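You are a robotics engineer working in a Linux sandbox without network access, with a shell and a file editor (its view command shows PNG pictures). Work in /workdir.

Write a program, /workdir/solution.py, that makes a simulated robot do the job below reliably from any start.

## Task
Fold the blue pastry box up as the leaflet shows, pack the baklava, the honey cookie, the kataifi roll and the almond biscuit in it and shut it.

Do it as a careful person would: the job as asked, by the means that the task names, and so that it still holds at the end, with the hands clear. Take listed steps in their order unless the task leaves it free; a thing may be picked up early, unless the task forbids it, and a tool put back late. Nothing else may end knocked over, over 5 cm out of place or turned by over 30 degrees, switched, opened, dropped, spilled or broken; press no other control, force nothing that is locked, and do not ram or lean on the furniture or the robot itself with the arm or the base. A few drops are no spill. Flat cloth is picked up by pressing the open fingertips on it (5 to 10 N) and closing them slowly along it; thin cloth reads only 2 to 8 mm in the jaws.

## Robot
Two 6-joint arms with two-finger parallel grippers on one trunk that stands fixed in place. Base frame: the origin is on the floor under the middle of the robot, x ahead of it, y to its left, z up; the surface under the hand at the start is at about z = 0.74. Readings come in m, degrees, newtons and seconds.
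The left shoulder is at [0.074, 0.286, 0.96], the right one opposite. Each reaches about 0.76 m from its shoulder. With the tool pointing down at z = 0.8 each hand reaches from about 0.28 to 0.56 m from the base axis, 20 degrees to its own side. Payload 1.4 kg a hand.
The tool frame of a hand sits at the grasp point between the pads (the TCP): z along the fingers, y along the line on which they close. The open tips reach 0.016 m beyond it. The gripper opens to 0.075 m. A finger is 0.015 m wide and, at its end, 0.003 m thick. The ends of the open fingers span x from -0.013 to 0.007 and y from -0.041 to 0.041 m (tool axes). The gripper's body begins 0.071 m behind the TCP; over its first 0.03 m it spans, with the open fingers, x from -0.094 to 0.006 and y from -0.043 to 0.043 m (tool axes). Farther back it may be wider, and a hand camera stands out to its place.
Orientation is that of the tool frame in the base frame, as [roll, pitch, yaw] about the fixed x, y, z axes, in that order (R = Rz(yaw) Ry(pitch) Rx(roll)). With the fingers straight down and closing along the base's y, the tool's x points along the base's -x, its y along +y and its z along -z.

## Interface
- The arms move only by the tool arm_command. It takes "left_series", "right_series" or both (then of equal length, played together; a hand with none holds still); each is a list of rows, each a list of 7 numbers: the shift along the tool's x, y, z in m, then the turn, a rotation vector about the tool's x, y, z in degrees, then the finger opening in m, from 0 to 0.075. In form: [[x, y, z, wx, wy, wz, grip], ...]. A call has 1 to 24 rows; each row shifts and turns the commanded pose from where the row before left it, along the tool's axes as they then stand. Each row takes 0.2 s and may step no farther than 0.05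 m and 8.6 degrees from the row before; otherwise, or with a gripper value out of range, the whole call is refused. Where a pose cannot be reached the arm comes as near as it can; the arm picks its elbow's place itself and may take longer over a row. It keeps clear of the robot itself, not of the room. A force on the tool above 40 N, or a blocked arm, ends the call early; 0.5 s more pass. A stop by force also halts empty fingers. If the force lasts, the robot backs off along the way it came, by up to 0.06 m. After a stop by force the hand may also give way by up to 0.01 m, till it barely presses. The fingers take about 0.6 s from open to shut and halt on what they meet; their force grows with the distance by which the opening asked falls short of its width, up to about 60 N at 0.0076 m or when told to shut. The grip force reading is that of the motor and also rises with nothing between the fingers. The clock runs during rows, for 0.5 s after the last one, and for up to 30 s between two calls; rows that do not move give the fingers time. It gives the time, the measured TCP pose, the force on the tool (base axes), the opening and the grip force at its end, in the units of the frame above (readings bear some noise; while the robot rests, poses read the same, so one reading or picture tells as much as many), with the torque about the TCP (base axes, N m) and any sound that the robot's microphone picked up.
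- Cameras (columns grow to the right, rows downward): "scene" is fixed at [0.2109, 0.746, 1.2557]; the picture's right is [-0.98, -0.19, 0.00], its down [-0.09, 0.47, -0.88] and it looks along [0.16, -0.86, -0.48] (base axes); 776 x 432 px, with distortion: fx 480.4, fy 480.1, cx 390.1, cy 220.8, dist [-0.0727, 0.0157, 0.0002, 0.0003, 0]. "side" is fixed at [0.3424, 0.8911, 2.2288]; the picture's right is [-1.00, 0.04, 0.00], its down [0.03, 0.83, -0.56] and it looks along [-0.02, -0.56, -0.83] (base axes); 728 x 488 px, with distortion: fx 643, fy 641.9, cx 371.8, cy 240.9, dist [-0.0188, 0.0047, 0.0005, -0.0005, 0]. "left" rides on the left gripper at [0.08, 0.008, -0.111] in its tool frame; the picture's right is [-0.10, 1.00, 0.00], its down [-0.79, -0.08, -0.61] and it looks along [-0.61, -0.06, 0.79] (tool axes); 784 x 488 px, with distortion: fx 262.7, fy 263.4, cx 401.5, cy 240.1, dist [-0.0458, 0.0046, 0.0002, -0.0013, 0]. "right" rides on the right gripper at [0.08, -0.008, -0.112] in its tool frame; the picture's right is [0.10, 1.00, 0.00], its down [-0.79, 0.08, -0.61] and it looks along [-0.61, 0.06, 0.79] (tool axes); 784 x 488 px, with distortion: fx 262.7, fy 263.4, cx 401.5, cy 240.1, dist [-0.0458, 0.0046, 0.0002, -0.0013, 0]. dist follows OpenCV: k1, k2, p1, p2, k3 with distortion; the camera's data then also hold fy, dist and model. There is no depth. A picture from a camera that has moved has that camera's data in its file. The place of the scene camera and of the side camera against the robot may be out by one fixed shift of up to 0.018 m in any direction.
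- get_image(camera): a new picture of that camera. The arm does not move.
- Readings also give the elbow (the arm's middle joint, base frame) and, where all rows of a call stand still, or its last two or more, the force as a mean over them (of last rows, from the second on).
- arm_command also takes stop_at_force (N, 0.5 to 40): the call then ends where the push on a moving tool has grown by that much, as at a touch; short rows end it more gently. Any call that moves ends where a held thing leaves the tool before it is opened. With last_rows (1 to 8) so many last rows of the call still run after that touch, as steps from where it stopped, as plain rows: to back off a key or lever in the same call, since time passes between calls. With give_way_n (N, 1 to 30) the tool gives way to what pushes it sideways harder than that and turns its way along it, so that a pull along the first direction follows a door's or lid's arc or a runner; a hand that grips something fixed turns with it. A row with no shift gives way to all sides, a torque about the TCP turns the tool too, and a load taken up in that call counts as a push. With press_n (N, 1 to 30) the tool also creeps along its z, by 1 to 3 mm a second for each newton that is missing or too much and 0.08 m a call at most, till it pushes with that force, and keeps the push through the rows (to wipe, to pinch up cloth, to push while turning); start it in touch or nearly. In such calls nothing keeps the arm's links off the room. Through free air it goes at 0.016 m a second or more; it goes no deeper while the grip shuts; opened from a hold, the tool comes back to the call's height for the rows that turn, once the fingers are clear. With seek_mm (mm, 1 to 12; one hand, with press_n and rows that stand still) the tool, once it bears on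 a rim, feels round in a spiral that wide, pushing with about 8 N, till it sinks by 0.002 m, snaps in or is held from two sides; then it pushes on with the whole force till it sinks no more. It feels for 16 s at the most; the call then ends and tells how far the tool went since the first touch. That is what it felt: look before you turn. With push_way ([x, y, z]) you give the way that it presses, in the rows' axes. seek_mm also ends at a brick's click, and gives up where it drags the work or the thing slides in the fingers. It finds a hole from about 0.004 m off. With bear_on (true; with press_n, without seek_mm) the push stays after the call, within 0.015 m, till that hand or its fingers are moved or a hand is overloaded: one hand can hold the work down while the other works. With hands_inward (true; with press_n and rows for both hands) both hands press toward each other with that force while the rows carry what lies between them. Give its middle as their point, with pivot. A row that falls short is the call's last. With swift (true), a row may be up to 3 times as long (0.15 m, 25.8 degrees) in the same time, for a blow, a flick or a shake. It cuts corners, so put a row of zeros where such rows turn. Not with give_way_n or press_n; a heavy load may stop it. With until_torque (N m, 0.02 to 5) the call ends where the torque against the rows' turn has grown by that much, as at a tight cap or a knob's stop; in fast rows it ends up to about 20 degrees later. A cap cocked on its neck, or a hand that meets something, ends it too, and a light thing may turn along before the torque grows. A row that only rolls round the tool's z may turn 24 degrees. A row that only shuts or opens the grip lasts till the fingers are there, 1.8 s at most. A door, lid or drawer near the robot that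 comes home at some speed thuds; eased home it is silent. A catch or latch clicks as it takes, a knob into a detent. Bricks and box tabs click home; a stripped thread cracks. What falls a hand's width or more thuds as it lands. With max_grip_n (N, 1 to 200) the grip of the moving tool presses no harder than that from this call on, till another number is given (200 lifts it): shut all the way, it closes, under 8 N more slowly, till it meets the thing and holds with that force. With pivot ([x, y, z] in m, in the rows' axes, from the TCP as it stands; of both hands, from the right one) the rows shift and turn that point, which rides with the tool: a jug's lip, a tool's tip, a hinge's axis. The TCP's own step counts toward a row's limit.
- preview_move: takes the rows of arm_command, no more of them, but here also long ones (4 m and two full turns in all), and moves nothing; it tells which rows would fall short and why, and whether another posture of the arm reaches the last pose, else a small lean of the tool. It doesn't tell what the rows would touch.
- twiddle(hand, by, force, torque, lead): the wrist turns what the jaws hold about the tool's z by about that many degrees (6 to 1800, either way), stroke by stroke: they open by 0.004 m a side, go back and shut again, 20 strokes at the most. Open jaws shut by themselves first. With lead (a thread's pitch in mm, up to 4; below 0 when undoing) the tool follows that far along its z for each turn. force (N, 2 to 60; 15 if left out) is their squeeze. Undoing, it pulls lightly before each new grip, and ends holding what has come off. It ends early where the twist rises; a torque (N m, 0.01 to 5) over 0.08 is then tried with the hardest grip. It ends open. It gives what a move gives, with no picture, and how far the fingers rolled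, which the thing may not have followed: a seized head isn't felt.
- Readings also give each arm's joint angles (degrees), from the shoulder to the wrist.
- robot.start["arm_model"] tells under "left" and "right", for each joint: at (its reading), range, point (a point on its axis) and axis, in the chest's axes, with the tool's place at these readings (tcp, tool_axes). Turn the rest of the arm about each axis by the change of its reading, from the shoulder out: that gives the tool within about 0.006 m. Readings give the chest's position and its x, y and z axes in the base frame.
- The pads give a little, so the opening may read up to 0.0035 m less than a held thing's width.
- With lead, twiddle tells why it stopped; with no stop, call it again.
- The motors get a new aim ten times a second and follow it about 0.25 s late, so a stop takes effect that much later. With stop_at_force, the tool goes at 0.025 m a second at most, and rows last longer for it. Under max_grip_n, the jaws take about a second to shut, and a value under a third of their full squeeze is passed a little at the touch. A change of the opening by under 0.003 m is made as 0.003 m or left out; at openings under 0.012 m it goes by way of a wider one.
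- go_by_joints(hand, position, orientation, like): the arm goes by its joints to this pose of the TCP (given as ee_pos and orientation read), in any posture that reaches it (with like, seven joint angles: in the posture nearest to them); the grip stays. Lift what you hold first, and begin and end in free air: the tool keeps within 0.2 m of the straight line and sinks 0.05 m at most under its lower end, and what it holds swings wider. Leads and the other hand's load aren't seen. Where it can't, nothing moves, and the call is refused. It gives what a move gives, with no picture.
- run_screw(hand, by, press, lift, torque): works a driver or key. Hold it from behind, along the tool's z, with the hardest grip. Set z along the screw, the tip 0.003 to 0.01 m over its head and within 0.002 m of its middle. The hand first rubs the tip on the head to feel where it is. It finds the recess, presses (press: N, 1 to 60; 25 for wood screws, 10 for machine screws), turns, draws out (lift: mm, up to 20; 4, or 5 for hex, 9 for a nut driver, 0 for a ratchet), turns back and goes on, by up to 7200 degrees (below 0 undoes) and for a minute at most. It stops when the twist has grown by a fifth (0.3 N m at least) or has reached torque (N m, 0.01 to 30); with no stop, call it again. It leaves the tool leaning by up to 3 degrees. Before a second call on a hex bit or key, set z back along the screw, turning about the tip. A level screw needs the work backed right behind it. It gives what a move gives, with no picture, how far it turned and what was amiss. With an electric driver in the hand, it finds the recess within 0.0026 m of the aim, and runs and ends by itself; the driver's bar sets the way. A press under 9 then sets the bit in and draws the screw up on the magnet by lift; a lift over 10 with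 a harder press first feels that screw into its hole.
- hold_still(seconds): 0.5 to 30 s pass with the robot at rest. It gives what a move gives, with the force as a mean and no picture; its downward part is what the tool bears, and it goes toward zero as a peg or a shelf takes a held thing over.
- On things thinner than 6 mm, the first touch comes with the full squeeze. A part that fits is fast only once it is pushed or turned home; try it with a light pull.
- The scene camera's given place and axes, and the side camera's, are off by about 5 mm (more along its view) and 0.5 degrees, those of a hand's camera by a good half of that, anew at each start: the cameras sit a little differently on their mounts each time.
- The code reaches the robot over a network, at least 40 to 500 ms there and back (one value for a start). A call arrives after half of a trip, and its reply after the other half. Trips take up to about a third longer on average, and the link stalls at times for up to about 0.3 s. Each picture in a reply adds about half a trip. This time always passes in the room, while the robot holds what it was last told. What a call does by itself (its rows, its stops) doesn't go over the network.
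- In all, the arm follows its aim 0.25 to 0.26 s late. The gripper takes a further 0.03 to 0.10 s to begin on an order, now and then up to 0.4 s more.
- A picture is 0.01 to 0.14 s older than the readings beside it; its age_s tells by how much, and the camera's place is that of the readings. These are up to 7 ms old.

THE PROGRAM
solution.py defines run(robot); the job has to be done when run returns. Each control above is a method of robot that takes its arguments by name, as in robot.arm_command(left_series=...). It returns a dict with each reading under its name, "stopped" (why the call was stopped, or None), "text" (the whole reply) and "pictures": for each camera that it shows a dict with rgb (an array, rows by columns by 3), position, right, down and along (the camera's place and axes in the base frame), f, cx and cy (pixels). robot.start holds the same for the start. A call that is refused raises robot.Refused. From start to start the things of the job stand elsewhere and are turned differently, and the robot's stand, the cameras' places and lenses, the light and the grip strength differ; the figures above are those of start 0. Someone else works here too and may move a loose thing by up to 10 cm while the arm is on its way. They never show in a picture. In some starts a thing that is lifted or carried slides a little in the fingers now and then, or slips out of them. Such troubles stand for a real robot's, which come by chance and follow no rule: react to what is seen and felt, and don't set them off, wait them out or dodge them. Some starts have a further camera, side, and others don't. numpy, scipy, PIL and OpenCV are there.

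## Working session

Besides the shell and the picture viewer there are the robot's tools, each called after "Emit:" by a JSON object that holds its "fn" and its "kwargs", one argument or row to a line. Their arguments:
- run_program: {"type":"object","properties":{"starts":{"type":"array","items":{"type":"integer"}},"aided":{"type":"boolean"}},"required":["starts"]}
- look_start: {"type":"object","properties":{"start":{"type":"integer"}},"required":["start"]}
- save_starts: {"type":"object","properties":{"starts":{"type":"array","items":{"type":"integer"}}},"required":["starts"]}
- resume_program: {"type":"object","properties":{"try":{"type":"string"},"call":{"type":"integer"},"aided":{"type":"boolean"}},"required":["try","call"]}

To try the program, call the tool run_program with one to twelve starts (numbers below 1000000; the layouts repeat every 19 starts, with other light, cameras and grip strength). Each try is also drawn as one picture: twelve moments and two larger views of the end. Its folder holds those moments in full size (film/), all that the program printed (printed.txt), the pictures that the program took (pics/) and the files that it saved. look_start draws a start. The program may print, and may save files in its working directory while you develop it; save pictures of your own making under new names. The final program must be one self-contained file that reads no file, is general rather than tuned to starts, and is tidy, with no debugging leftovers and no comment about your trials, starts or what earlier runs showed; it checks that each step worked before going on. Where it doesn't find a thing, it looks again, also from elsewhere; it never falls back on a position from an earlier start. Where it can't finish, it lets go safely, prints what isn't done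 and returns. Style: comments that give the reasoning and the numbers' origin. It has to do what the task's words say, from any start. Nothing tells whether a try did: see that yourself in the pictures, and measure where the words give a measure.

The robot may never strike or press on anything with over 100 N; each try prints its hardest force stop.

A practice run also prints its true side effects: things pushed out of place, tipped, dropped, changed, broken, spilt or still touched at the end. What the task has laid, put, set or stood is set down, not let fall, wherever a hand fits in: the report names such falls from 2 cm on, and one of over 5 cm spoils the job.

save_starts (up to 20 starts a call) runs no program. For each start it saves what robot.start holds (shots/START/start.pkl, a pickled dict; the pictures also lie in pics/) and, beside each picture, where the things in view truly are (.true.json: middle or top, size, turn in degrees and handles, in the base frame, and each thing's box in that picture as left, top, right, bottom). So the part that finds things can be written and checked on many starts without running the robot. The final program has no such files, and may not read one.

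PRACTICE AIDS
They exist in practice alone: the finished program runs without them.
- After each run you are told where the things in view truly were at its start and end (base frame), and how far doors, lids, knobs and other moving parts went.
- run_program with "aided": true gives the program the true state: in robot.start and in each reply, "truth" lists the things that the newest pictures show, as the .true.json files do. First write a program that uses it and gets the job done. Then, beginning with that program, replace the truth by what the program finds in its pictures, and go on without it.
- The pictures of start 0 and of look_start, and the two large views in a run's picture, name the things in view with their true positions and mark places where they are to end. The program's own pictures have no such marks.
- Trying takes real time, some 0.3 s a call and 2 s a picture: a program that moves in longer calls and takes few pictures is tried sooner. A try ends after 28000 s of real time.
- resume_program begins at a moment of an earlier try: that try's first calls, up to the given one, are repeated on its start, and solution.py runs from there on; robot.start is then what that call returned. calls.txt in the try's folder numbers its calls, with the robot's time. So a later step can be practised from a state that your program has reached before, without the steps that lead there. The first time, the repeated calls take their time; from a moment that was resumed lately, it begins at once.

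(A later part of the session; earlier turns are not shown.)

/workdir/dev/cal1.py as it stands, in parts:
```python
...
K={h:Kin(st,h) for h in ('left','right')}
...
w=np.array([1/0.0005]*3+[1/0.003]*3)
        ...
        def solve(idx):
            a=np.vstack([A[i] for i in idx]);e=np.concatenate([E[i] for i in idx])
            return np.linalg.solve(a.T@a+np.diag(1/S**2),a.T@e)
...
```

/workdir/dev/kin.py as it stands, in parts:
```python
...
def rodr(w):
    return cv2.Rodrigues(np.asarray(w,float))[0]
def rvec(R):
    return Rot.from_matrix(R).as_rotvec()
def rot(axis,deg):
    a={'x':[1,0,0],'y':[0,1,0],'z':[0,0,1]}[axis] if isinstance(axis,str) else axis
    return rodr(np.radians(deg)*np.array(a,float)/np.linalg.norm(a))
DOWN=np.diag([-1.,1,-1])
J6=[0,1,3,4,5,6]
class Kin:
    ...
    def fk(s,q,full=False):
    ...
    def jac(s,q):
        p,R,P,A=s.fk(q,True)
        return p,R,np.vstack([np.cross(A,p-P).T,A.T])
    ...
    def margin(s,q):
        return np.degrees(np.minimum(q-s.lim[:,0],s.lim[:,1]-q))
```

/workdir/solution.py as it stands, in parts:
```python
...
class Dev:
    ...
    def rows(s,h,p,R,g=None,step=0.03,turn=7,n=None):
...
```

View /workdir/v/a.png

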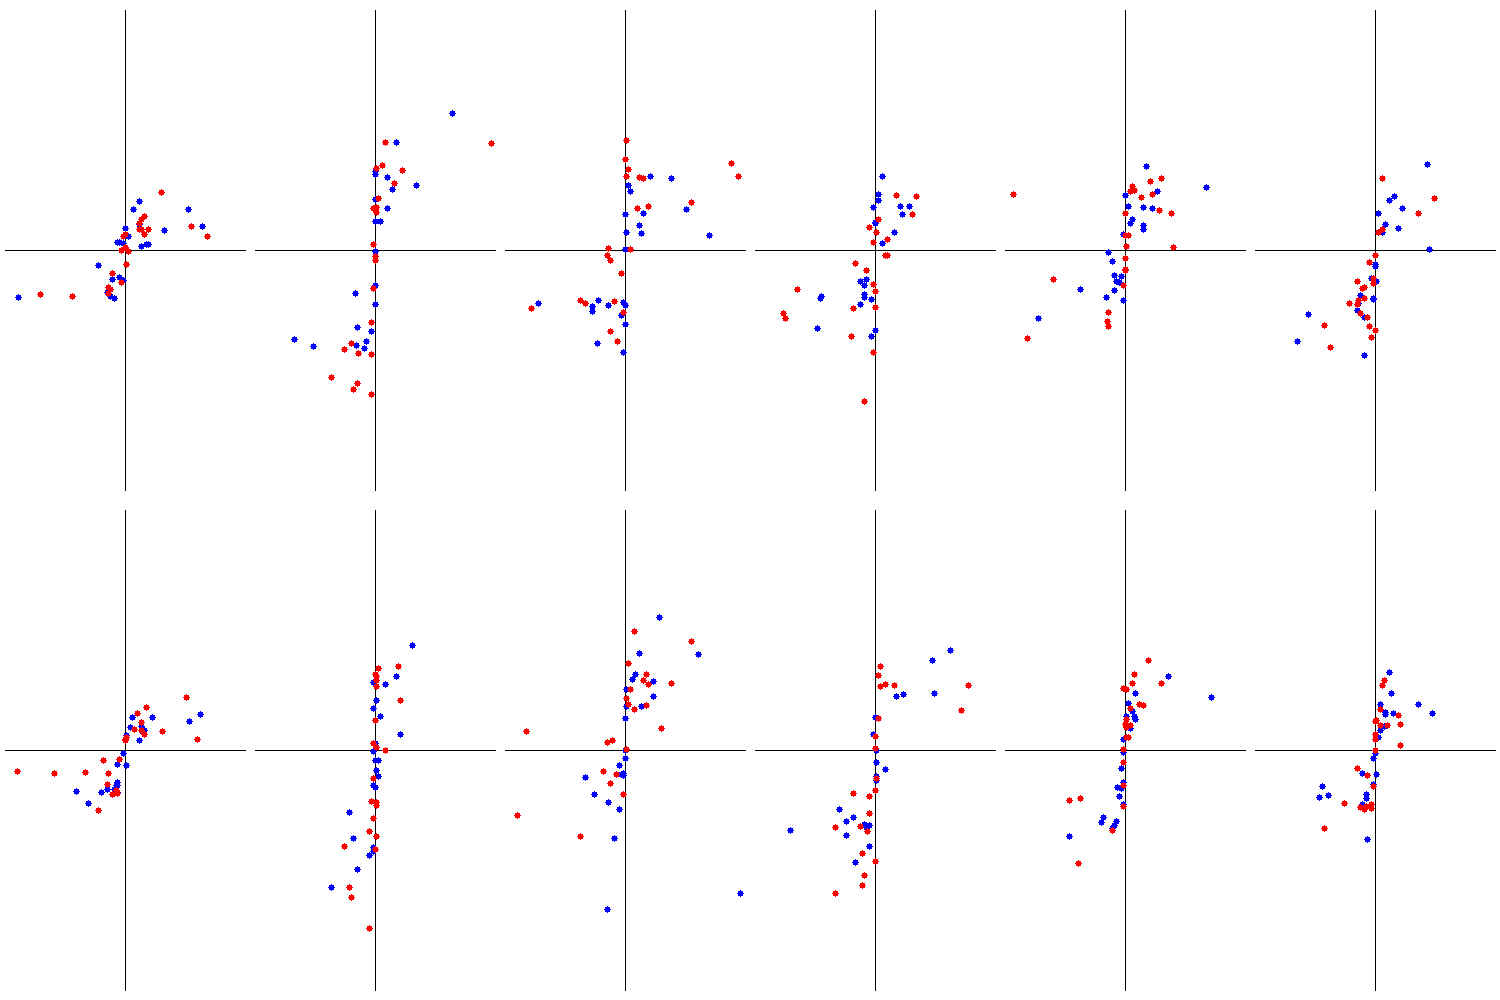

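View /workdir/v/b.png

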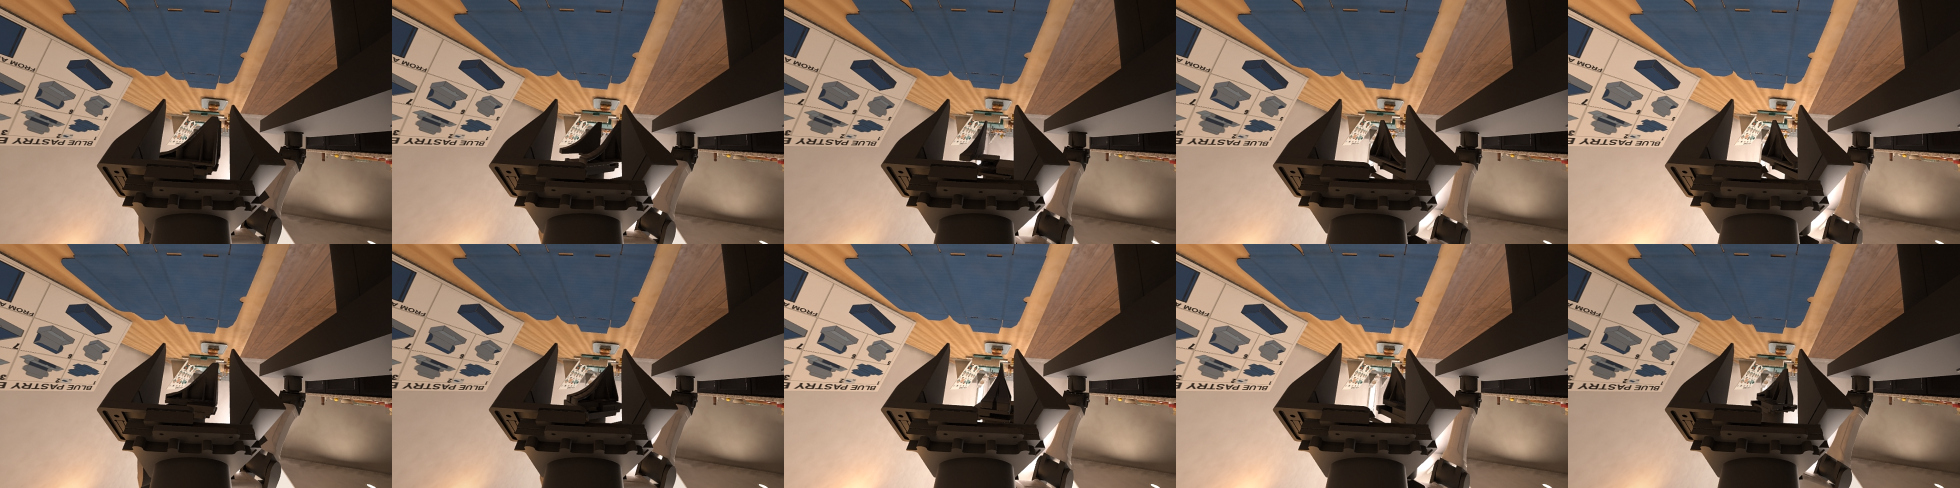

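```bash
cd /workdir/dev; cat > mkcal.py <<'E'
# dev only: calibration of a start from a calibration run, with the true blank pose
from cal1 import *
from core0 import *
out={}
for h in ('left','right'):
    G=[d for d in D if d['run']=='003_start18' and d['h']==h]
    a=Arm(st,h); a.kin=K[h]
    def res(x):
        a.par=x; o=[x/PRIOR]
        for d in G:
            q=np.radians(d['q']); p,R=a.true_fk(q,np.sign(d['q']-d['qprev'])); pn,Rn=a.kin.fk(q)
            t,Rc=a.camera(p,R)
            o.append(np.r_[t-d['t'],rvec(Rc@d['R'].T)]*w)
        return np.concatenate(o)
    r=least_squares(res,np.zeros(len(PRIOR)),loss='soft_l1',f_scale=2); out[h]=r.x
    print(h,np.round(r.x*1e3,1),(r.fun[len(PRIOR):].reshape(-1,6)/w).std(0))
pickle.dump(out,open('par18.pkl','wb'))
E
cat > core0.py <<'E'
from kin import *
HANDS=('left','right')
def tool(yaw=0,pitch=0,roll=0):
    return rot('z',yaw)@rot('y',-pitch)@rot('x',roll)@DOWN
PRIOR=np.array([0.03,0.04,0.04,0.06,0.05,0.04]+[0.012]*6+[0.003]*3+[0.005]*3+[0.001,0.001,0.001,0.004,0.004,0.004]+[0.002]*6)
FLEX=np.array([0,0.002,0.0015,0.012,0.013,0.01])
PLAY=np.array([0.003,0.0005,0.0005,0.001,0.001,0.001])
LAG=np.radians([0.22,0.7,0.45,0.45,0.38,0.36])
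MOUNT={'left':(np.array([0.08,0.0076,-0.111]),np.array([[-0.0976,0.9952,0],[-0.7868,-0.0772,-0.6123],[-0.6093,-0.0598,0.7906]]).T),
       'right':(np.array([0.08,-0.0076,-0.1119]),np.array([[0.0976,0.9952,0],[-0.7871,0.0772,-0.612],[-0.6091,0.0597,0.7908]]).T)}
class Arm:
    def __init__(s,start,h):
        s.h=h; s.kin=Kin(start,h); s.par=np.zeros(len(PRIOR)); s.dir=np.zeros(6)
    def weight(s,q):
        p,R,P,A=s.kin.fk(q,True)
        coms=np.array([(P[1]+P[2])/2,(P[2]+P[3])/2,(P[3]+P[4])/2,P[5],p+R@[-0.04,0,-0.1]]); m=np.array([1.24,0.85,0.46,0.35,0.55])*9.81
        tau=np.zeros(6)
        for j in range(1,6):
            r=m[j-1:]@(coms[j-1:]-P[j]); tau[j]=A[j,1]*r[0]-A[j,0]*r[1]
        return tau
    def true_fk(s,q,d=None):
        d=s.dir if d is None else d; x=s.par
        p,R=s.kin.fk(q+x[:6]+(FLEX+x[18:24])*s.weight(q)-(PLAY+x[24:30])*d)
        B=rodr(x[9:12]); o=s.kin.pt[0]
        return o+x[6:9]+B@(p-o),B@R
    def camera(s,p,R):
        t,M=MOUNT[s.h]
        return p+R@(t+s.par[12:15]),R@rodr(s.par[15:18])@M
    def true_ik(s,p,R,q,d=None):
        for _ in range(30):
            pc,Rc=s.true_fk(q,d); J=s.kin.jac(q)[2]; e=np.r_[p-pc,0.2*rvec(R@Rc.T)]; J[3:]*=0.2
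            if np.linalg.norm(e)<5e-5: break
            dq=np.linalg.solve(J.T@J+1e-5*np.eye(6),J.T@e)
            q=q+dq*min(1,0.4/max(1e-9,abs(dq).max()))
        return q,np.linalg.norm(e)
TIP=np.array([-0.002,0,0.016])
class Rig:
    def __init__(s,robot):
        s.r=robot; s.last=robot.start; s.log=[]; s.f=open('log.txt','w'); s.truth={}; s.n=0
        st=robot.start if 'arm_model' in robot.start else pickle.load(open('/workdir/shots/0/start.pkl','rb'))
        s.arm={h:Arm(st,h) for h in HANDS}
        for h,a in s.arm.items():
            a.cmd=s.meas(h); a.q=s.q(h); a.qd=a.q.copy(); a.grip=min(0.075,max(0,s.last[h+'_gripper_width'])); a.lead=np.zeros(6)
    def calibrated(s,par):
        for h,a in s.arm.items():
            a.par=par[h]; a.aim=a.true_fk(a.q)
    def say(s,*a): print(*a,file=s.f,flush=True)
    def meas(s,h):
        return np.array(s.last[h+'_ee_pos']),Rot.from_euler('xyz',s.last[h+'_orientation'],degrees=True).as_matrix()
    def q(s,h):
        q=np.radians(np.array(s.last[h+'_joint angles'])[J6]); p,R,J=s.arm[h].kin.jac(q)
        return q+np.linalg.solve(J[:3].T@J[:3]/1e-4**2+np.eye(6)/6e-4**2,J[:3].T@(np.array(s.last[h+'_ee_pos'])-p)/1e-4**2)
    def pose(s,h): return s.arm[h].true_fk(s.arm[h].q)
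    def line(s,h,p,R=None,g=None,at=TIP,step=0.03,turn=6,n=None,start=None):
        a=s.arm[h]; p0,R0,g0=start or (*a.aim,a.grip); R=R0 if R is None else R; g=g0 if g is None else g
        at=np.array(at); a0=p0+R0@at; p=np.array(p,float); rv=rvec(R@R0.T)
        n=n or max(1,int(np.ceil(max(np.linalg.norm(p-a0)/step,np.linalg.norm(p-R@at-p0)/step,np.degrees(np.linalg.norm(rv))/turn))))
        out=[]
        for t in np.arange(1,n+1)/n:
            Rt=rodr(rv*t)@R0; out.append((a0+(p-a0)*t-Rt@at,Rt,g0+(g-g0)*t))
        return out
    def play(s,paths,comp=1.0,tag='',**kw):
        n=max(len(p) for p in paths.values()); rows={}
        for h,path in paths.items():
            a=s.arm[h]; rows[h]=[]; qd=a.qd; qs=[]
            for p,R,g in path:
                qd,e=a.true_ik(p,R,qd)
                if e>1e-3 or a.kin.margin(qd).min()<1.2:
                    s.say('UNREACHABLE',tag,h,p,np.degrees(qd),e); raise RuntimeError('unreachable '+tag)
                qs.append(qd)
            for (p,R,g),qd in zip(path,qs):
                a.lead=np.clip(a.lead+8*(qd-a.qd),-LAG,LAG); a.qd=qd
                pc,Rc=a.kin.fk(qd+a.lead*comp); p0,R0=a.cmd
                rows[h].append([*map(float,R0.T@(pc-p0)),*map(float,np.degrees(rvec(R0.T@Rc))),float(np.clip(g,0,0.075))]); a.cmd=(pc,Rc)
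            a.aim=path[-1][:2]; a.grip=path[-1][2]
            rows[h]+=[[0]*6+[rows[h][-1][6]]]*(n-len(path))
        for i in range(0,n,24):
            s.got(s.r.arm_command(**{h+'_series':r[i:i+24] for h,r in rows.items()},**kw))
            if s.last['stopped'] or 'out of reach' in s.last['text']:
                s.say('STOP',s.last['stopped'],[l for l in s.last['text'].split('\n') if 'reach' in l]); break
        for h in paths: s.show(h,tag)
    def got(s,r):
        s.last=r; s.n+=1
        for h,a in s.arm.items():
            q=s.q(h); a.dir=np.clip(a.dir+(q-a.q)/0.004,-1,1); a.q=q
    def go(s,h,p,R=None,g=None,at=TIP,step=0.03,turn=6,n=None,tag='',**kw):
        s.play({h:s.line(h,p,R,g,at,step,turn,n)},tag=tag,**kw)
    def show(s,h,tag=''):
        p,R=s.pose(h); pc,Rc=s.arm[h].aim; b,Rb=getattr(s,'box',(np.zeros(3),np.eye(3)))
        snd=[l for l in s.last['text'].split('\n') if 'sound' in l or 'heard' in l or 'click' in l]
        s.say(s.n,tag,h[0],'tip',np.round(Rb.T@(p+R@TIP-b)*1e3,1),'err',np.round(Rb.T@(p+R@TIP-pc-Rc@TIP)*1e3,1),'F',np.round(Rb.T@s.last[h+'_contact_force']).astype(int),'w',s.last[h+'_gripper_width'],s.angles(),*snd)
    def angles(s,r=None):
        r=r or s.last; out=''
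        for t in r.get('truth') or []:
            s.truth[t['name']]=t
            if 'now' in t and abs(t['now'])>0.5 and 'blue' in t['name']: out+=' %s=%.0f'%(''.join(w[0] for w in t['name'].split()[3:]),t['now'])
            if t['name']=='blue pastry box': out+=' box(%.3f %.3f %.3f y%.0f t%.0f)'%(*t['centre'],t['yaw'],t['tilt'])
        return out
    def snap(s,*cams,tag=''):
        for c in cams:
            r=s.r.get_image(camera=c); s.n+=1
            s.log.append((tag,c,r,s.last,{h:(s.pose(h),a.camera(*s.pose(h)),a.q,a.dir) for h,a in s.arm.items()}))
            s.say(s.n,'snap',c,tag,s.angles(r))
        return r
    def save(s): pickle.dump(s.log,open('log.pkl','wb'))
    def B(s,u,v,z): return s.box[0]+s.box[1]@np.array([u,v,z])
    def T(s,yaw=0,pitch=0,roll=0): return s.box[1]@rot('z',90)@tool(yaw,pitch,roll)
E
python3 mkcal.py
cat > mk.sh <<'E'
#!/bin/bash
cd /workdir/dev; cat "$@" | grep -v -E '^from (kin|core0|core1|vis0|vis1|model|rig) import' > ../solution.py; python3 -m py_compile ../solution.py
E
chmod +x mk.sh
cat > e4.py <<'E'
def run(robot):
    d=Rig(robot); d.calibrated(pickle.load(open('/workdir/dev/par18.pkl','rb')))
    d.box=(np.array([0.408,-0.043,0.74]),rot('z',-97))
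    try: body(d)
    finally: d.save()
def body(d):
    B,T=d.B,d.T
    d.go('right',B(0.15,0,0.12),T(80,0),g=0.075)
    for g in (0.0,):
      for yaw in (20,-20,-60,-100):
        d.go('left',B(-0.04,0,0.05),T(yaw),g=g)
        for pos,Rr in ((B(0.13,0,0.03),T(90,25)),(B(0.12,-0.06,0.03),T(65,30))):
            d.go('right',pos,Rr); d.snap('right',tag='grip')
    d.snap('left',tag='own')
    d.go('left',B(-0.04,0,0.05),T(-90)); d.go('left',B(-0.0,0,0.01),T(-90))
    for z in (0.004,0.001,-0.002,-0.005,-0.008): d.go('left',B(0,0,z),n=2,tag='hold')
    d.go('right',B(0.225,0,0.03),T(90,0),g=0)
    for z in (0.006,0.003,0.0,-0.003): d.go('right',B(0.22,0,z),n=2,tag='down')
    d.snap('right','scene')
    for u in (0.215,0.21,0.205,0.2,0.195): d.go('right',B(u,0,-0.002),n=2,tag='in')
    d.snap('right','scene')
    for z in (0.002,0.006,0.01,0.02): d.go('right',B(0.195-z/2,0,z),n=2,tag='up'); d.snap('scene')
    d.snap('right','left')
E
./mk.sh kin.py core0.py e4.py
```

```text
left [-16.3 -11.4  -9.2 -76.1 -34.3  25.1 -22.4  -0.4  -1.9  10.2 -12.6   2.5  -5.2   2.4   0.3  -0.3   2.2  -1.2  -0.   -0.3  -0.3  -2.8  -0.4  -0.   -0.9   0.    0.1  -0.1   0.2  -0.6] [0.0006 0.0006 0.0004 0.0016 0.0018 0.002 ]
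right [ 11.2 -20.3  -3.4  -6.1  17.9 -31.    0.4   0.4  -4.7  -4.3  -3.2   1.8  -0.8   2.2  -2.8   1.   -3.   -1.2  -0.   -0.7   0.   -1.9  -0.1   0.1  -0.7   0.5  -0.2  -1.5  -0.7  -0.5] [0.0006 0.0008 0.0003 0.0013 0.0026 0.0024]
```

Emit:
{"fn": "run_program", "kwargs": {
  "starts": [18],
  "aided": true
}}

```text
start 18: the program ran to its end; ended at 49 s after 53 calls; force stops 0; side effects: sweet box is still touched; picture: runs/005_start18/film.png
truly, at the start (base frame, m): blue pastry box middle [0.408, -0.043, 0.741], turned -97.0 degrees; baklava middle [0.404, 0.317, 0.759], turned -5.0 degrees; blue pastry box inside top [0.412, -0.043, 0.742], turned -97.0 degrees; honey cookie middle [0.416, 0.392, 0.759], turned -12.0 degrees; kataifi roll middle [0.54, -0.393, 0.759], turned -2.0 degrees; almond biscuit middle [0.536, -0.318, 0.759], turned 5.0 degrees; blue pastry box right front ear middle [0.316, -0.153, 0.741], turned to -0.0 degrees (shut 90.0, open 0.0); blue pastry box right outer wall middle [0.392, -0.168, 0.741], turned to 0.0 degrees (shut 90.0, open 0.0); blue pastry box front wall middle [0.331, -0.033, 0.741], turned to 0.0 degrees (shut 90.0, open 0.0); blue pastry box right wall top middle [0.388, -0.195, 0.741], turned to 0.0 degrees (shut 90.0, open 0.0); blue pastry box left front ear middle [0.348, 0.088, 0.741], turned to -0.0 degrees (shut 90.0, open 0.0); blue pastry box right inner wall middle [0.385, -0.221, 0.741], turned to 0.0 degrees (shut 90.0, open 0.0); blue pastry box right back ear middle [0.469, -0.173, 0.741], turned to 0.0 degrees (shut 90.0, open 0.0); blue pastry box left outer wall middle [0.424, 0.082, 0.741], turned to 0.0 degrees (shut 90.0, open 0.0); blue pastry box left wall top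 middle [0.428, 0.109, 0.741], turned to 0.0 degrees (shut 90.0, open 0.0); blue pastry box back wall middle [0.486, -0.053, 0.741], turned to -0.0 degrees (shut 90.0, open 0.0)
truly, at the end (base frame, m): blue pastry box middle [0.408, -0.043, 0.741], turned -97.0 degrees; baklava middle [0.404, 0.317, 0.759], turned -5.0 degrees; blue pastry box inside top [0.412, -0.043, 0.742], turned -97.0 degrees; honey cookie middle [0.416, 0.392, 0.759], turned -12.0 degrees; kataifi roll middle [0.54, -0.393, 0.759], turned -2.0 degrees; almond biscuit middle [0.536, -0.318, 0.759], turned 5.0 degrees; blue pastry box right inner wall middle [0.385, -0.221, 0.741], turned to -0.0 degrees (shut 90.0, open 0.0); blue pastry box right wall top middle [0.388, -0.195, 0.741], turned to -0.0 degrees (shut 90.0, open 0.0); blue pastry box front wall middle [0.331, -0.033, 0.741], turned to 0.0 degrees (shut 90.0, open 0.0); blue pastry box back wall middle [0.486, -0.053, 0.741], turned to 0.0 degrees (shut 90.0, open 0.0); blue pastry box right outer wall middle [0.392, -0.168, 0.741], turned to 0.0 degrees (shut 90.0, open 0.0); blue pastry box left outer wall middle [0.424, 0.082, 0.741], turned to 0.0 degrees (shut 90.0, open 0.0); blue pastry box right front ear middle [0.316, -0.153, 0.741], turned to 0.0 degrees (shut 90.0, open 0.0); blue pastry box right back ear middle [0.469, -0.173, 0.741], turned to 0.0 degrees (shut 90.0, open 0.0); blue pastry box left front ear middle [0.348, 0.088, 0.741], turned to 0.0 degrees (shut 90.0, open 0.0); blue pastry box left back ear middle [0.5, 0.068, 0.741], turned to 0.0 degrees (shut 90.0, open 0.0)
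truly, parts that move: blue pastry box right front ear turns from 90 (shut) to 0 (open) degrees: -0 at the start, -0 to -0 on the way, 0 at the end; blue pastry box right outer wall turns from 90 (shut) to 0 (open) degrees: 0 at the start, 0 to 0 on the way, 0 at the end; blue pastry box front wall turns from 90 (shut) to 0 (open) degrees: 0 at the start, 0 to 0 on the way, 0 at the end; blue pastry box right wall top turns from 90 (shut) to 0 (open) degrees: 0 at the start, 0 to 0 on the way, -0 at the end; blue pastry box left front ear turns from 90 (shut) to 0 (open) degrees: -0 at the start, -0 to -0 on the way, 0 at the end; blue pastry box right inner wall turns from 90 (shut) to 0 (open) degrees: 0 at the start, 0 to 0 on the way, -0 at the end; blue pastry box right back ear turns from 90 (shut) to 0 (open) degrees: 0 at the start, 0 to 0 on the way, 0 at the end; blue pastry box left outer wall turns from 90 (shut) to 0 (open) degrees: 0 at the start, 0 to 0 on the way, 0 at the end
```

```bash
cd /workdir; cat runs/005*/log.txt
```

```text
1  r tip [149.6  -0.8 118.7] err [-0.4 -0.8 -1.3] F [ 1 -2  1] w 0.075  box(0.408 -0.043 0.741 y-97 t0)
2  l tip [-37.2   1.   56.1] err [2.8 1.  6.1] F [-2 -4  1] w 0.0  box(0.408 -0.043 0.741 y-97 t0)
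3  r tip [129.9  -0.6  29.3] err [-0.1 -0.6 -0.7] F [-1  0  1] w 0.075  box(0.408 -0.043 0.741 y-97 t0)
4 snap right grip  box(0.408 -0.043 0.741 y-97 t0)
5  r tip [121.4 -59.2  29.5] err [ 1.4  0.8 -0.5] F [-1  2 -1] w 0.075  box(0.408 -0.043 0.741 y-97 t0)
6 snap right grip  box(0.408 -0.043 0.741 y-97 t0)
7  l tip [-40.5   3.3  51.6] err [-0.5  3.3  1.6] F [1 3 0] w 0.0  box(0.408 -0.043 0.741 y-97 t0)
8  r tip [130.1  -1.8  30.2] err [ 0.1 -1.8  0.2] F [ 0 -3  1] w 0.075  box(0.408 -0.043 0.741 y-97 t0)
9 snap right grip  box(0.408 -0.043 0.741 y-97 t0)
10  r tip [121.1 -58.6  30.9] err [1.1 1.4 0.9] F [-2  3 -2] w 0.075  box(0.408 -0.043 0.741 y-97 t0)
11 snap right grip  box(0.408 -0.043 0.741 y-97 t0)
12  l tip [-41.4  -2.   46. ] err [-1.4 -2.  -4. ] F [-3 -2 -1] w 0.0  box(0.408 -0.043 0.741 y-97 t0)
13  r tip [129.4  -2.8  29.3] err [-0.6 -2.8 -0.7] F [ 0 -3  1] w 0.075  box(0.408 -0.043 0.741 y-97 t0)
14 snap right grip  box(0.408 -0.043 0.741 y-97 t0)
15  r tip [121.5 -58.7  29.1] err [ 1.5  1.3 -0.9] F [-1  4 -1] w 0.075  box(0.408 -0.043 0.741 y-97 t0)
16 snap right grip  box(0.408 -0.043 0.741 y-97 t0)
17  l tip [-40.2  -0.8  47.4] err [-0.2 -0.8 -2.6] F [1 0 0] w 0.0  box(0.408 -0.043 0.741 y-97 t0)
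18  r tip [129.9  -1.9  29.2] err [-0.1 -1.9 -0.8] F [ 0 -3  0] w 0.075  box(0.408 -0.043 0.741 y-97 t0)
19 snap right grip  box(0.408 -0.043 0.741 y-97 t0)
20  r tip [121.8 -59.3  30.4] err [1.8 0.7 0.4] F [-1  3 -1] w 0.075  box(0.408 -0.043 0.741 y-97 t0)
21 snap right grip  box(0.408 -0.043 0.741 y-97 t0)
22 snap left own  box(0.408 -0.043 0.741 y-97 t0)
23  l tip [-37.5  -1.   53.5] err [ 2.5 -1.   3.5] F [-2 -3  0] w 0.0  box(0.408 -0.043 0.741 y-97 t0)
24  l tip [-5.6 -2.5  9.7] err [-5.6 -2.5 -0.3] F [-3 -4  0] w 0.0  box(0.408 -0.043 0.741 y-97 t0)
25 hold l tip [0.8 0.5 0.9] err [ 0.8  0.5 -3.1] F [2 3 0] w 0.0  box(0.408 -0.043 0.741 y-97 t0)
26 hold l tip [0.5 0.6 0.1] err [ 0.5  0.6 -0.9] F [0 0 2] w 0.0  box(0.408 -0.043 0.741 y-97 t0)
27 hold l tip [-0.  -0.  -0.2] err [-0.  -0.   1.8] F [0 1 3] w 0.0  box(0.408 -0.043 0.741 y-97 t0)
28 hold l tip [ 0.2  0.1 -0.3] err [0.2 0.1 4.7] F [0 0 4] w 0.0  box(0.408 -0.043 0.741 y-97 t0)
29 hold l tip [-0.2 -0.4 -0.6] err [-0.2 -0.4  7.4] F [-3 -3  5] w 0.0  box(0.408 -0.043 0.741 y-97 t0)
30  r tip [224.8  -3.3  29.4] err [-0.2 -3.3 -0.6] F [ 1 -2  0] w 0.0  box(0.408 -0.043 0.741 y-97 t0)
31 down r tip [221.3  -0.8   4.8] err [ 1.3 -0.8 -1.2] F [0 0 1] w 0.0  box(0.408 -0.043 0.741 y-97 t0)
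32 down r tip [221.5  -1.3   2.2] err [ 1.5 -1.3 -0.8] F [0 0 1] w 0.0  box(0.408 -0.043 0.741 y-97 t0)
33 down r tip [221.2  -0.9   2. ] err [ 1.2 -0.9  2. ] F [1 1 1] w 0.0  box(0.408 -0.043 0.741 y-97 t0)
34 down r tip [221.3  -1.   -1.2] err [ 1.3 -1.   1.8] F [-1  0  2] w 0.0  box(0.408 -0.043 0.741 y-97 t0)
35 snap right   box(0.408 -0.043 0.741 y-97 t0)
36 snap scene   box(0.408 -0.043 0.741 y-97 t0)
STOP None ['right hand out of reach, approached as far as the arm can: row 1 (row 1: the arm would meet the other arm; short by 0.005 m and 0.0 degrees)']
37 in r tip [221.2  -1.3  -1. ] err [ 6.2 -1.3  1. ] F [0 0 2] w 0.0  box(0.408 -0.043 0.741 y-97 t0)
38 in r tip [221.1  -1.2  -1.2] err [11.1 -1.2  0.8] F [ 0 -1  1] w 0.0  box(0.408 -0.043 0.741 y-97 t0)
39 in r tip [221.1  -1.2  -1.2] err [16.1 -1.2  0.8] F [0 0 1] w 0.0  box(0.408 -0.043 0.741 y-97 t0)
40 in r tip [221.1  -1.3  -1.2] err [21.1 -1.3  0.8] F [1 0 1] w 0.0  box(0.408 -0.043 0.741 y-97 t0)
41 in r tip [221.1  -1.3  -1.2] err [26.1 -1.3  0.8] F [0 0 1] w 0.0  box(0.408 -0.043 0.741 y-97 t0)
42 snap right   box(0.408 -0.043 0.741 y-97 t0)
43 snap scene   box(0.408 -0.043 0.741 y-97 t0)
44 up r tip [221.1  -2.8   0.3] err [27.1 -2.8 -1.7] F [ 0  1 -2] w 0.0  box(0.408 -0.043 0.741 y-97 t0)
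45 snap scene   box(0.408 -0.043 0.741 y-97 t0)
46 up r tip [221.1  -2.8   0.3] err [29.1 -2.8 -5.7] F [ 0  1 -2] w 0.0  box(0.408 -0.043 0.741 y-97 t0)
47 snap scene   box(0.408 -0.043 0.741 y-97 t0)
48 up r tip [221.1  -2.7   0.3] err [31.1 -2.7 -9.7] F [ 1  1 -1] w 0.0  box(0.408 -0.043 0.741 y-97 t0)
49 snap scene   box(0.408 -0.043 0.741 y-97 t0)
STOP None ['right hand out of reach, approached as far as the arm can: row 1 (row 1: the arm would meet the other arm; short by 0.005 m and 0.0 degrees)']
50 up r tip [221.1  -2.7   0.3] err [ 36.1  -2.7 -19.7] F [ 0  1 -1] w 0.0  box(0.408 -0.043 0.741 y-97 t0)
51 snap scene   box(0.408 -0.043 0.741 y-97 t0)
52 snap right   box(0.408 -0.043 0.741 y-97 t0)
53 snap left   box(0.408 -0.043 0.741 y-97 t0)
```

```bash
cd /workdir/dev; cat > sheet.py <<'E'
import sys,pickle,cv2,numpy as np,glob
# sheet.py run out cols scale [filter] : contact sheet of the program's pictures
def sheet(ims,cols,scale):
    ims=[cv2.resize(i,None,fx=scale,fy=scale,interpolation=cv2.INTER_AREA if scale<1 else cv2.INTER_CUBIC) for i in ims]
    H=max(i.shape[0] for i in ims);W=max(i.shape[1] for i in ims)
    ims=[np.pad(i,((0,H-i.shape[0]),(0,W-i.shape[1]),(0,0))) for i in ims]
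    while len(ims)%cols: ims.append(ims[0]*0)
    return np.vstack([np.hstack(ims[i:i+cols]) for i in range(0,len(ims),cols)])
E
python3 - <<'E'
from sheet import *
L=pickle.load(open(glob.glob('../runs/005*')[0]+'/log.pkl','rb'))
ims=[x[2]['pictures'][x[1]]['rgb'][40:290,200:600] for x in L if x[0] in('grip','own')]
cv2.imwrite('../v/a.png',sheet(ims,3,1.5)[...,::-1])
ims=[x[2]['pictures'][x[1]]['rgb'] for x in L if x[1]=='scene']
cv2.imwrite('../v/b.png',sheet(ims[:1],1,1.6)[...,::-1])
E
```

```text
(no output)
```

View /workdir/v/a.png

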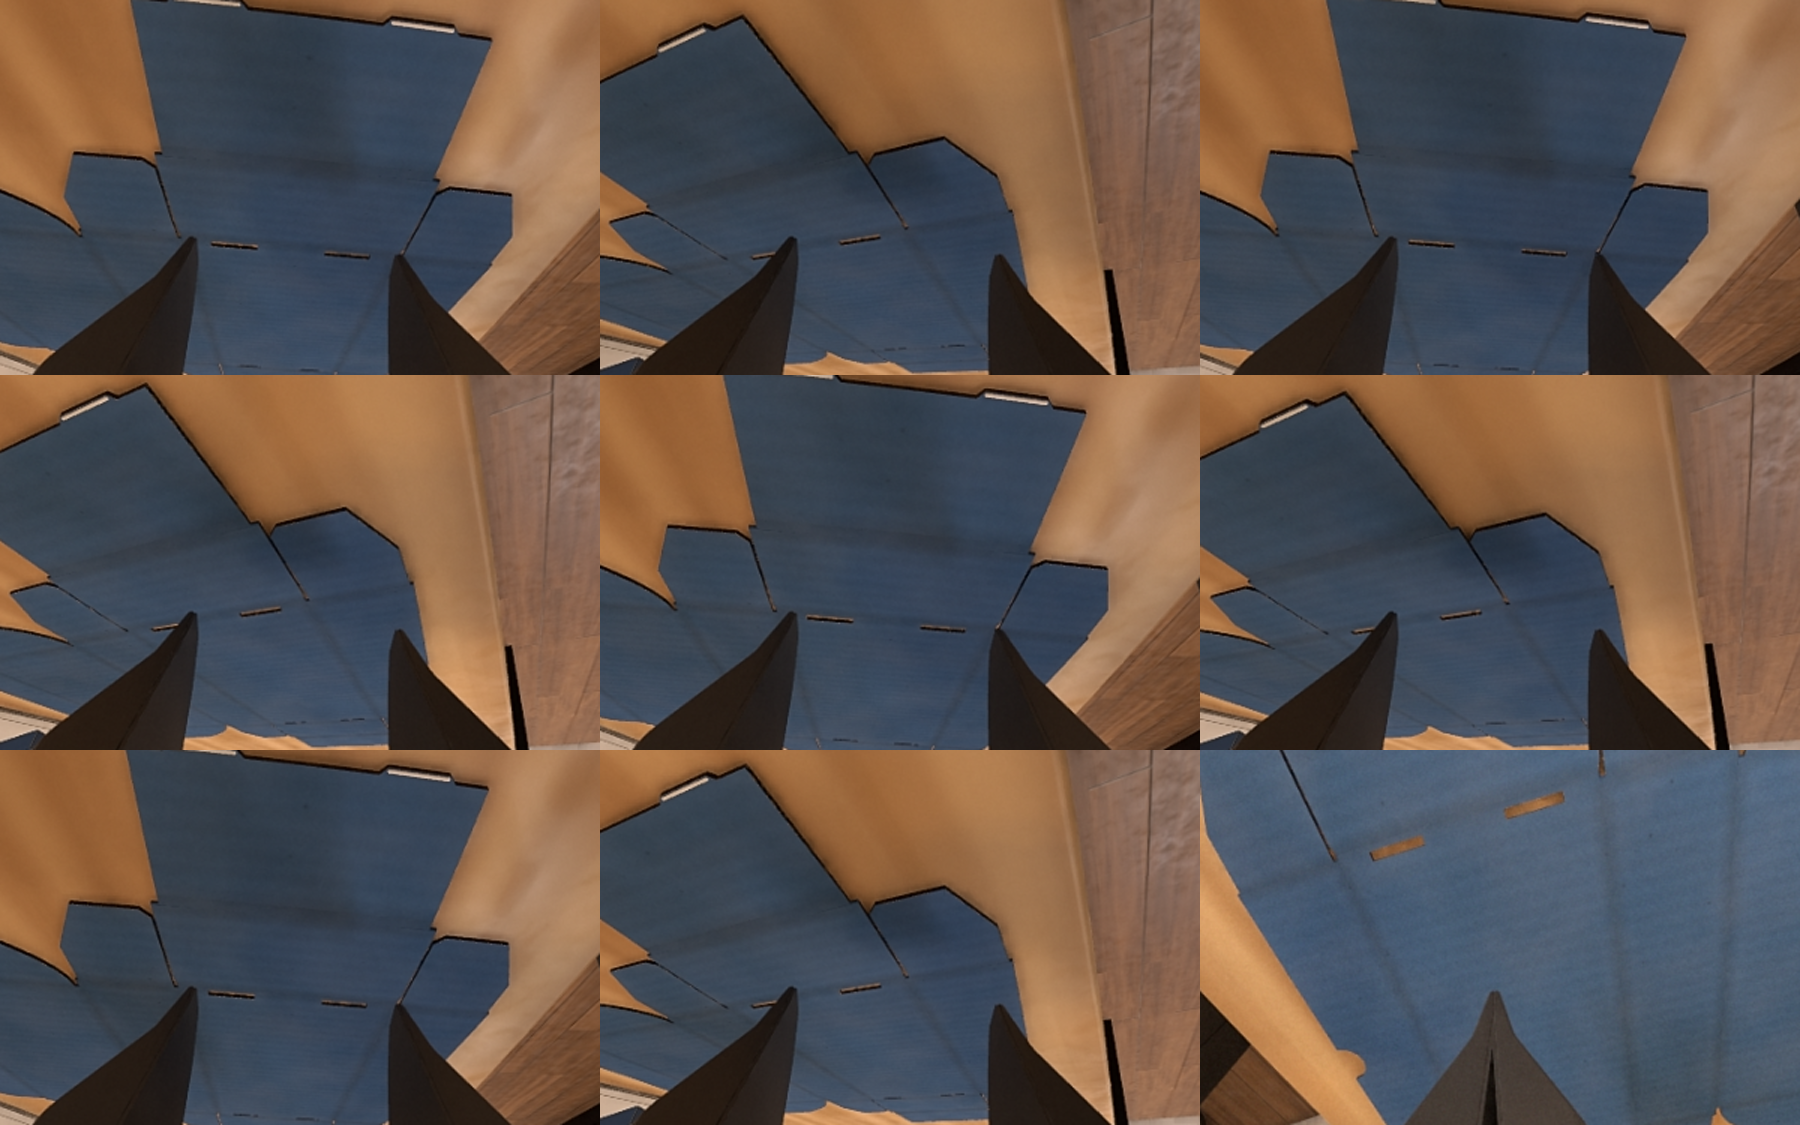

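View /workdir/v/b.png

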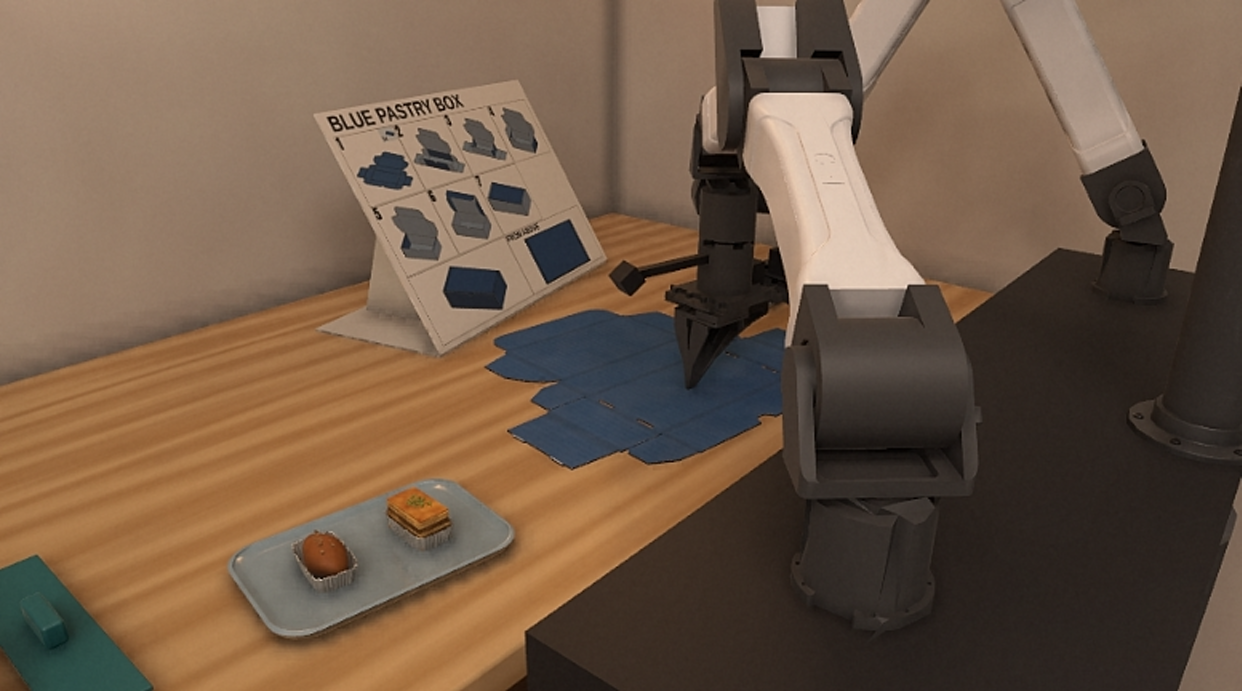

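```bash
cd /workdir/dev; cat > run18.py <<'E'
def run(robot):
    d=Rig(robot); d.calibrated(pickle.load(open('/workdir/dev/par18.pkl','rb')))
    d.box=(np.array([0.408,-0.043,0.74]),rot('z',-97))
    try: body(d)
    except RuntimeError as e: print(e)
    finally: d.save()
E
cat > e5.py <<'E'
def body(d):
    B,T=d.B,d.T
    d.go('right',B(0.225,0,0.08),T(90,20),g=0.0)
    d.go('left',B(-0.04,0,0.05),T(-90,30),g=0); d.go('left',B(-0.02,0,0.008))
    d.go('left',B(-0.02,0,-0.012),n=5,tag='hold')
    d.go('right',B(0.222,0,0.01))
    d.go('right',B(0.218,0,-0.003),n=4,tag='down')
    for u in (0.208,0.203,0.198): d.go('right',B(u,0,-0.003),n=2,tag='in')
    d.snap('right')
    for z in (0.002,0.006,0.01,0.02): d.go('right',B(0.198-z/2,0,z),n=2,tag='up'); d.snap('right')
    for u,z in ((0.17,0.025),(0.15,0.025),(0.13,0.025),(0.115,0.03),(0.105,0.035)): d.go('right',B(u,0,z),n=3,tag='fold')
    d.snap('right','scene')
    d.go('right',B(0.2,0,0.05),n=6,tag='rel')
    d.snap('right','scene')
    for i in range(2): d.got(d.r.hold_still(seconds=10)); d.snap('right')
E
./mk.sh kin.py core0.py run18.py e5.py
```

```text
(no output)
```

Emit:
{"fn": "run_program", "kwargs": {
  "starts": [18],
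  "aided": true
}}

```text
start 18: the program ran to its end; ended at 50 s after 32 calls; force stops 0; side effects: sweet box is still touched; picture: runs/006_start18/film.png
truly, at the start (base frame, m): blue pastry box middle [0.408, -0.043, 0.741], turned -97.0 degrees; baklava middle [0.404, 0.317, 0.759], turned -5.0 degrees; blue pastry box inside top [0.412, -0.043, 0.742], turned -97.0 degrees; honey cookie middle [0.416, 0.392, 0.759], turned -12.0 degrees; kataifi roll middle [0.54, -0.393, 0.759], turned -2.0 degrees; almond biscuit middle [0.536, -0.318, 0.759], turned 5.0 degrees; blue pastry box right front ear middle [0.316, -0.153, 0.741], turned to -0.0 degrees (shut 90.0, open 0.0); blue pastry box right outer wall middle [0.392, -0.168, 0.741], turned to 0.0 degrees (shut 90.0, open 0.0); blue pastry box front wall middle [0.331, -0.033, 0.741], turned to 0.0 degrees (shut 90.0, open 0.0); blue pastry box right wall top middle [0.388, -0.195, 0.741], turned to 0.0 degrees (shut 90.0, open 0.0); blue pastry box left front ear middle [0.348, 0.088, 0.741], turned to -0.0 degrees (shut 90.0, open 0.0); blue pastry box right inner wall middle [0.385, -0.221, 0.741], turned to 0.0 degrees (shut 90.0, open 0.0); blue pastry box right back ear middle [0.469, -0.173, 0.741], turned to 0.0 degrees (shut 90.0, open 0.0); blue pastry box left outer wall middle [0.424, 0.082, 0.741], turned to 0.0 degrees (shut 90.0, open 0.0); blue pastry box left wall top middle [0.428, 0.109, 0.741], turned to 0.0 degrees (shut 90.0, open 0.0); blue pastry box back wall middle [0.486, -0.053, 0.741], turned to -0.0 degrees (shut 90.0, open 0.0)
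truly, at the end (base frame, m): blue pastry box middle [0.409, -0.044, 0.741], turned -97.0 degrees; baklava middle [0.404, 0.317, 0.759], turned -5.0 degrees; blue pastry box inside top [0.413, -0.044, 0.742], turned -97.0 degrees; honey cookie middle [0.416, 0.392, 0.759], turned -12.0 degrees; kataifi roll middle [0.54, -0.393, 0.759], turned -2.0 degrees; almond biscuit middle [0.536, -0.318, 0.759], turned 5.0 degrees; blue pastry box right inner wall middle [0.385, -0.222, 0.741], turned to -0.0 degrees (shut 90.0, open 0.0); blue pastry box right wall top middle [0.389, -0.196, 0.741], turned to -0.0 degrees (shut 90.0, open 0.0); blue pastry box back wall middle [0.486, -0.054, 0.741], turned to 0.0 degrees (shut 90.0, open 0.0); blue pastry box front wall middle [0.331, -0.033, 0.741], turned to 0.0 degrees (shut 90.0, open 0.0); blue pastry box left outer wall middle [0.425, 0.081, 0.741], turned to 0.0 degrees (shut 90.0, open 0.0); blue pastry box right outer wall middle [0.392, -0.169, 0.741], turned to 0.0 degrees (shut 90.0, open 0.0); blue pastry box left back ear middle [0.501, 0.067, 0.741], turned to 0.0 degrees (shut 90.0, open 0.0); blue pastry box left front ear middle [0.348, 0.087, 0.741], turned to 0.0 degrees (shut 90.0, open 0.0); blue pastry box left wall top middle [0.428, 0.108, 0.741], turned to -0.0 degrees (shut 90.0, open 0.0); blue pastry box right front ear middle [0.317, -0.154, 0.741], turned to 0.0 degrees (shut 90.0, open 0.0)
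truly, parts that move: blue pastry box right front ear turns from 90 (shut) to 0 (open) degrees: -0 at the start, -0 to -0 on the way, 0 at the end; blue pastry box right outer wall turns from 90 (shut) to 0 (open) degrees: 0 at the start, 0 to 0 on the way, 0 at the end; blue pastry box front wall turns from 90 (shut) to 0 (open) degrees: 0 at the start, 0 to 0 on the way, 0 at the end; blue pastry box right wall top turns from 90 (shut) to 0 (open) degrees: 0 at the start, 0 to 0 on the way, -0 at the end; blue pastry box left front ear turns from 90 (shut) to 0 (open) degrees: -0 at the start, -0 to -0 on the way, 0 at the end; blue pastry box right inner wall turns from 90 (shut) to 0 (open) degrees: 0 at the start, 0 to 0 on the way, -0 at the end; blue pastry box right back ear turns from 90 (shut) to 0 (open) degrees: 0 at the start, 0 to 0 on the way, 0 at the end; blue pastry box left outer wall turns from 90 (shut) to 0 (open) degrees: 0 at the start, 0 to 0 on the way, 0 at the end
```

```bash
cd /workdir; cat runs/006*/log.txt
```

```text
1  r tip [224.3   0.2  80.5] err [-0.7  0.2  0.5] F [0 0 1] w 0.0  box(0.408 -0.043 0.741 y-97 t0)
2  l tip [-41.   -0.3  48.7] err [-1.  -0.3 -1.3] F [-2 -5  1] w 0.0  box(0.408 -0.043 0.741 y-97 t0)
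3  l tip [-24.    0.3   7.5] err [-4.   0.3 -0.5] F [-3 -4  1] w 0.0  box(0.408 -0.043 0.741 y-97 t0)
4 hold l tip [-18.7   1.8   4.1] err [ 1.3  1.8 16.1] F [-2 -1  8] w 0.0  box(0.408 -0.043 0.741 y-97 t0)
5  r tip [223.2   0.3   9.2] err [ 1.2  0.3 -0.8] F [ 0 -1  1] w 0.0  box(0.408 -0.043 0.741 y-97 t0)
6 down r tip [220.6  -1.    1.1] err [ 2.6 -1.   4.1] F [ 2 -1  5] w 0.0  box(0.408 -0.043 0.741 y-97 t0)
7 in r tip [219.6  -0.8   1. ] err [11.6 -0.8  4. ] F [ 3 -4  8] w 0.0  box(0.408 -0.043 0.741 y-97 t0)
8 in r tip [219.5  -1.    0.6] err [16.5 -1.   3.6] F [ 6 -3  7] w 0.0  box(0.408 -0.043 0.741 y-97 t0)
9 in r tip [218.9  -1.    0.6] err [20.9 -1.   3.6] F [ 6 -3  7] w 0.0  box(0.408 -0.043 0.741 y-97 t0)
10 snap right   box(0.408 -0.043 0.741 y-97 t0)
11 up r tip [201.5  -3.2   2.2] err [ 4.5 -3.2  0.2] F [ 0  0 -2] w 0.0  box(0.408 -0.043 0.741 y-97 t0)
12 snap right   box(0.408 -0.043 0.741 y-97 t0)
13 up r tip [198.4  -2.5   4.3] err [ 3.4 -2.5 -1.7] F [ 0 -1 -1] w 0.0  box(0.408 -0.043 0.741 y-97 t0)
14 snap right   box(0.408 -0.043 0.741 y-97 t0)
15 up r tip [196.9  -0.    8.9] err [ 3.9 -0.  -1.1] F [ 1 -1 -1] w 0.0  box(0.408 -0.043 0.741 y-97 t0)
16 snap right   box(0.408 -0.043 0.741 y-97 t0)
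17 up r tip [191.5  -0.9  18.2] err [ 3.5 -0.9 -1.8] F [ 0 -1 -1] w 0.0  box(0.408 -0.043 0.741 y-97 t0)
18 snap right   box(0.408 -0.043 0.741 y-97 t0)
19 fold r tip [171.7  -0.9  25.3] err [ 1.7 -0.9  0.3] F [ 0  0 -2] w 0.0  box(0.408 -0.043 0.741 y-97 t0)
20 fold r tip [150.3  -0.1  23.9] err [ 0.3 -0.1 -1.1] F [ 1 -2  0] w 0.0  box(0.408 -0.043 0.741 y-97 t0)
21 fold r tip [130.3  -0.7  23.4] err [ 0.3 -0.7 -1.6] F [ 1 -2  1] w 0.0  box(0.408 -0.043 0.741 y-97 t0)
22 fold r tip [115.6  -1.4  27.9] err [ 0.6 -1.4 -2.1] F [ 1 -2  0] w 0.0  box(0.408 -0.043 0.741 y-97 t0)
23 fold r tip [106.   -1.7  33.1] err [ 1.  -1.7 -1.9] F [ 1 -2  1] w 0.0  box(0.408 -0.043 0.741 y-97 t0)
24 snap right   box(0.408 -0.043 0.741 y-97 t0)
25 snap scene   box(0.408 -0.043 0.741 y-97 t0)
26 rel r tip [199.2  -2.   49.9] err [-0.8 -2.  -0.1] F [-2  2  0] w 0.0  box(0.408 -0.043 0.741 y-97 t0)
27 snap right   box(0.408 -0.043 0.741 y-97 t0)
28 snap scene   box(0.408 -0.043 0.741 y-97 t0)
30 snap right   box(0.408 -0.043 0.741 y-97 t0)
32 snap right   box(0.409 -0.044 0.741 y-97 t0)
```

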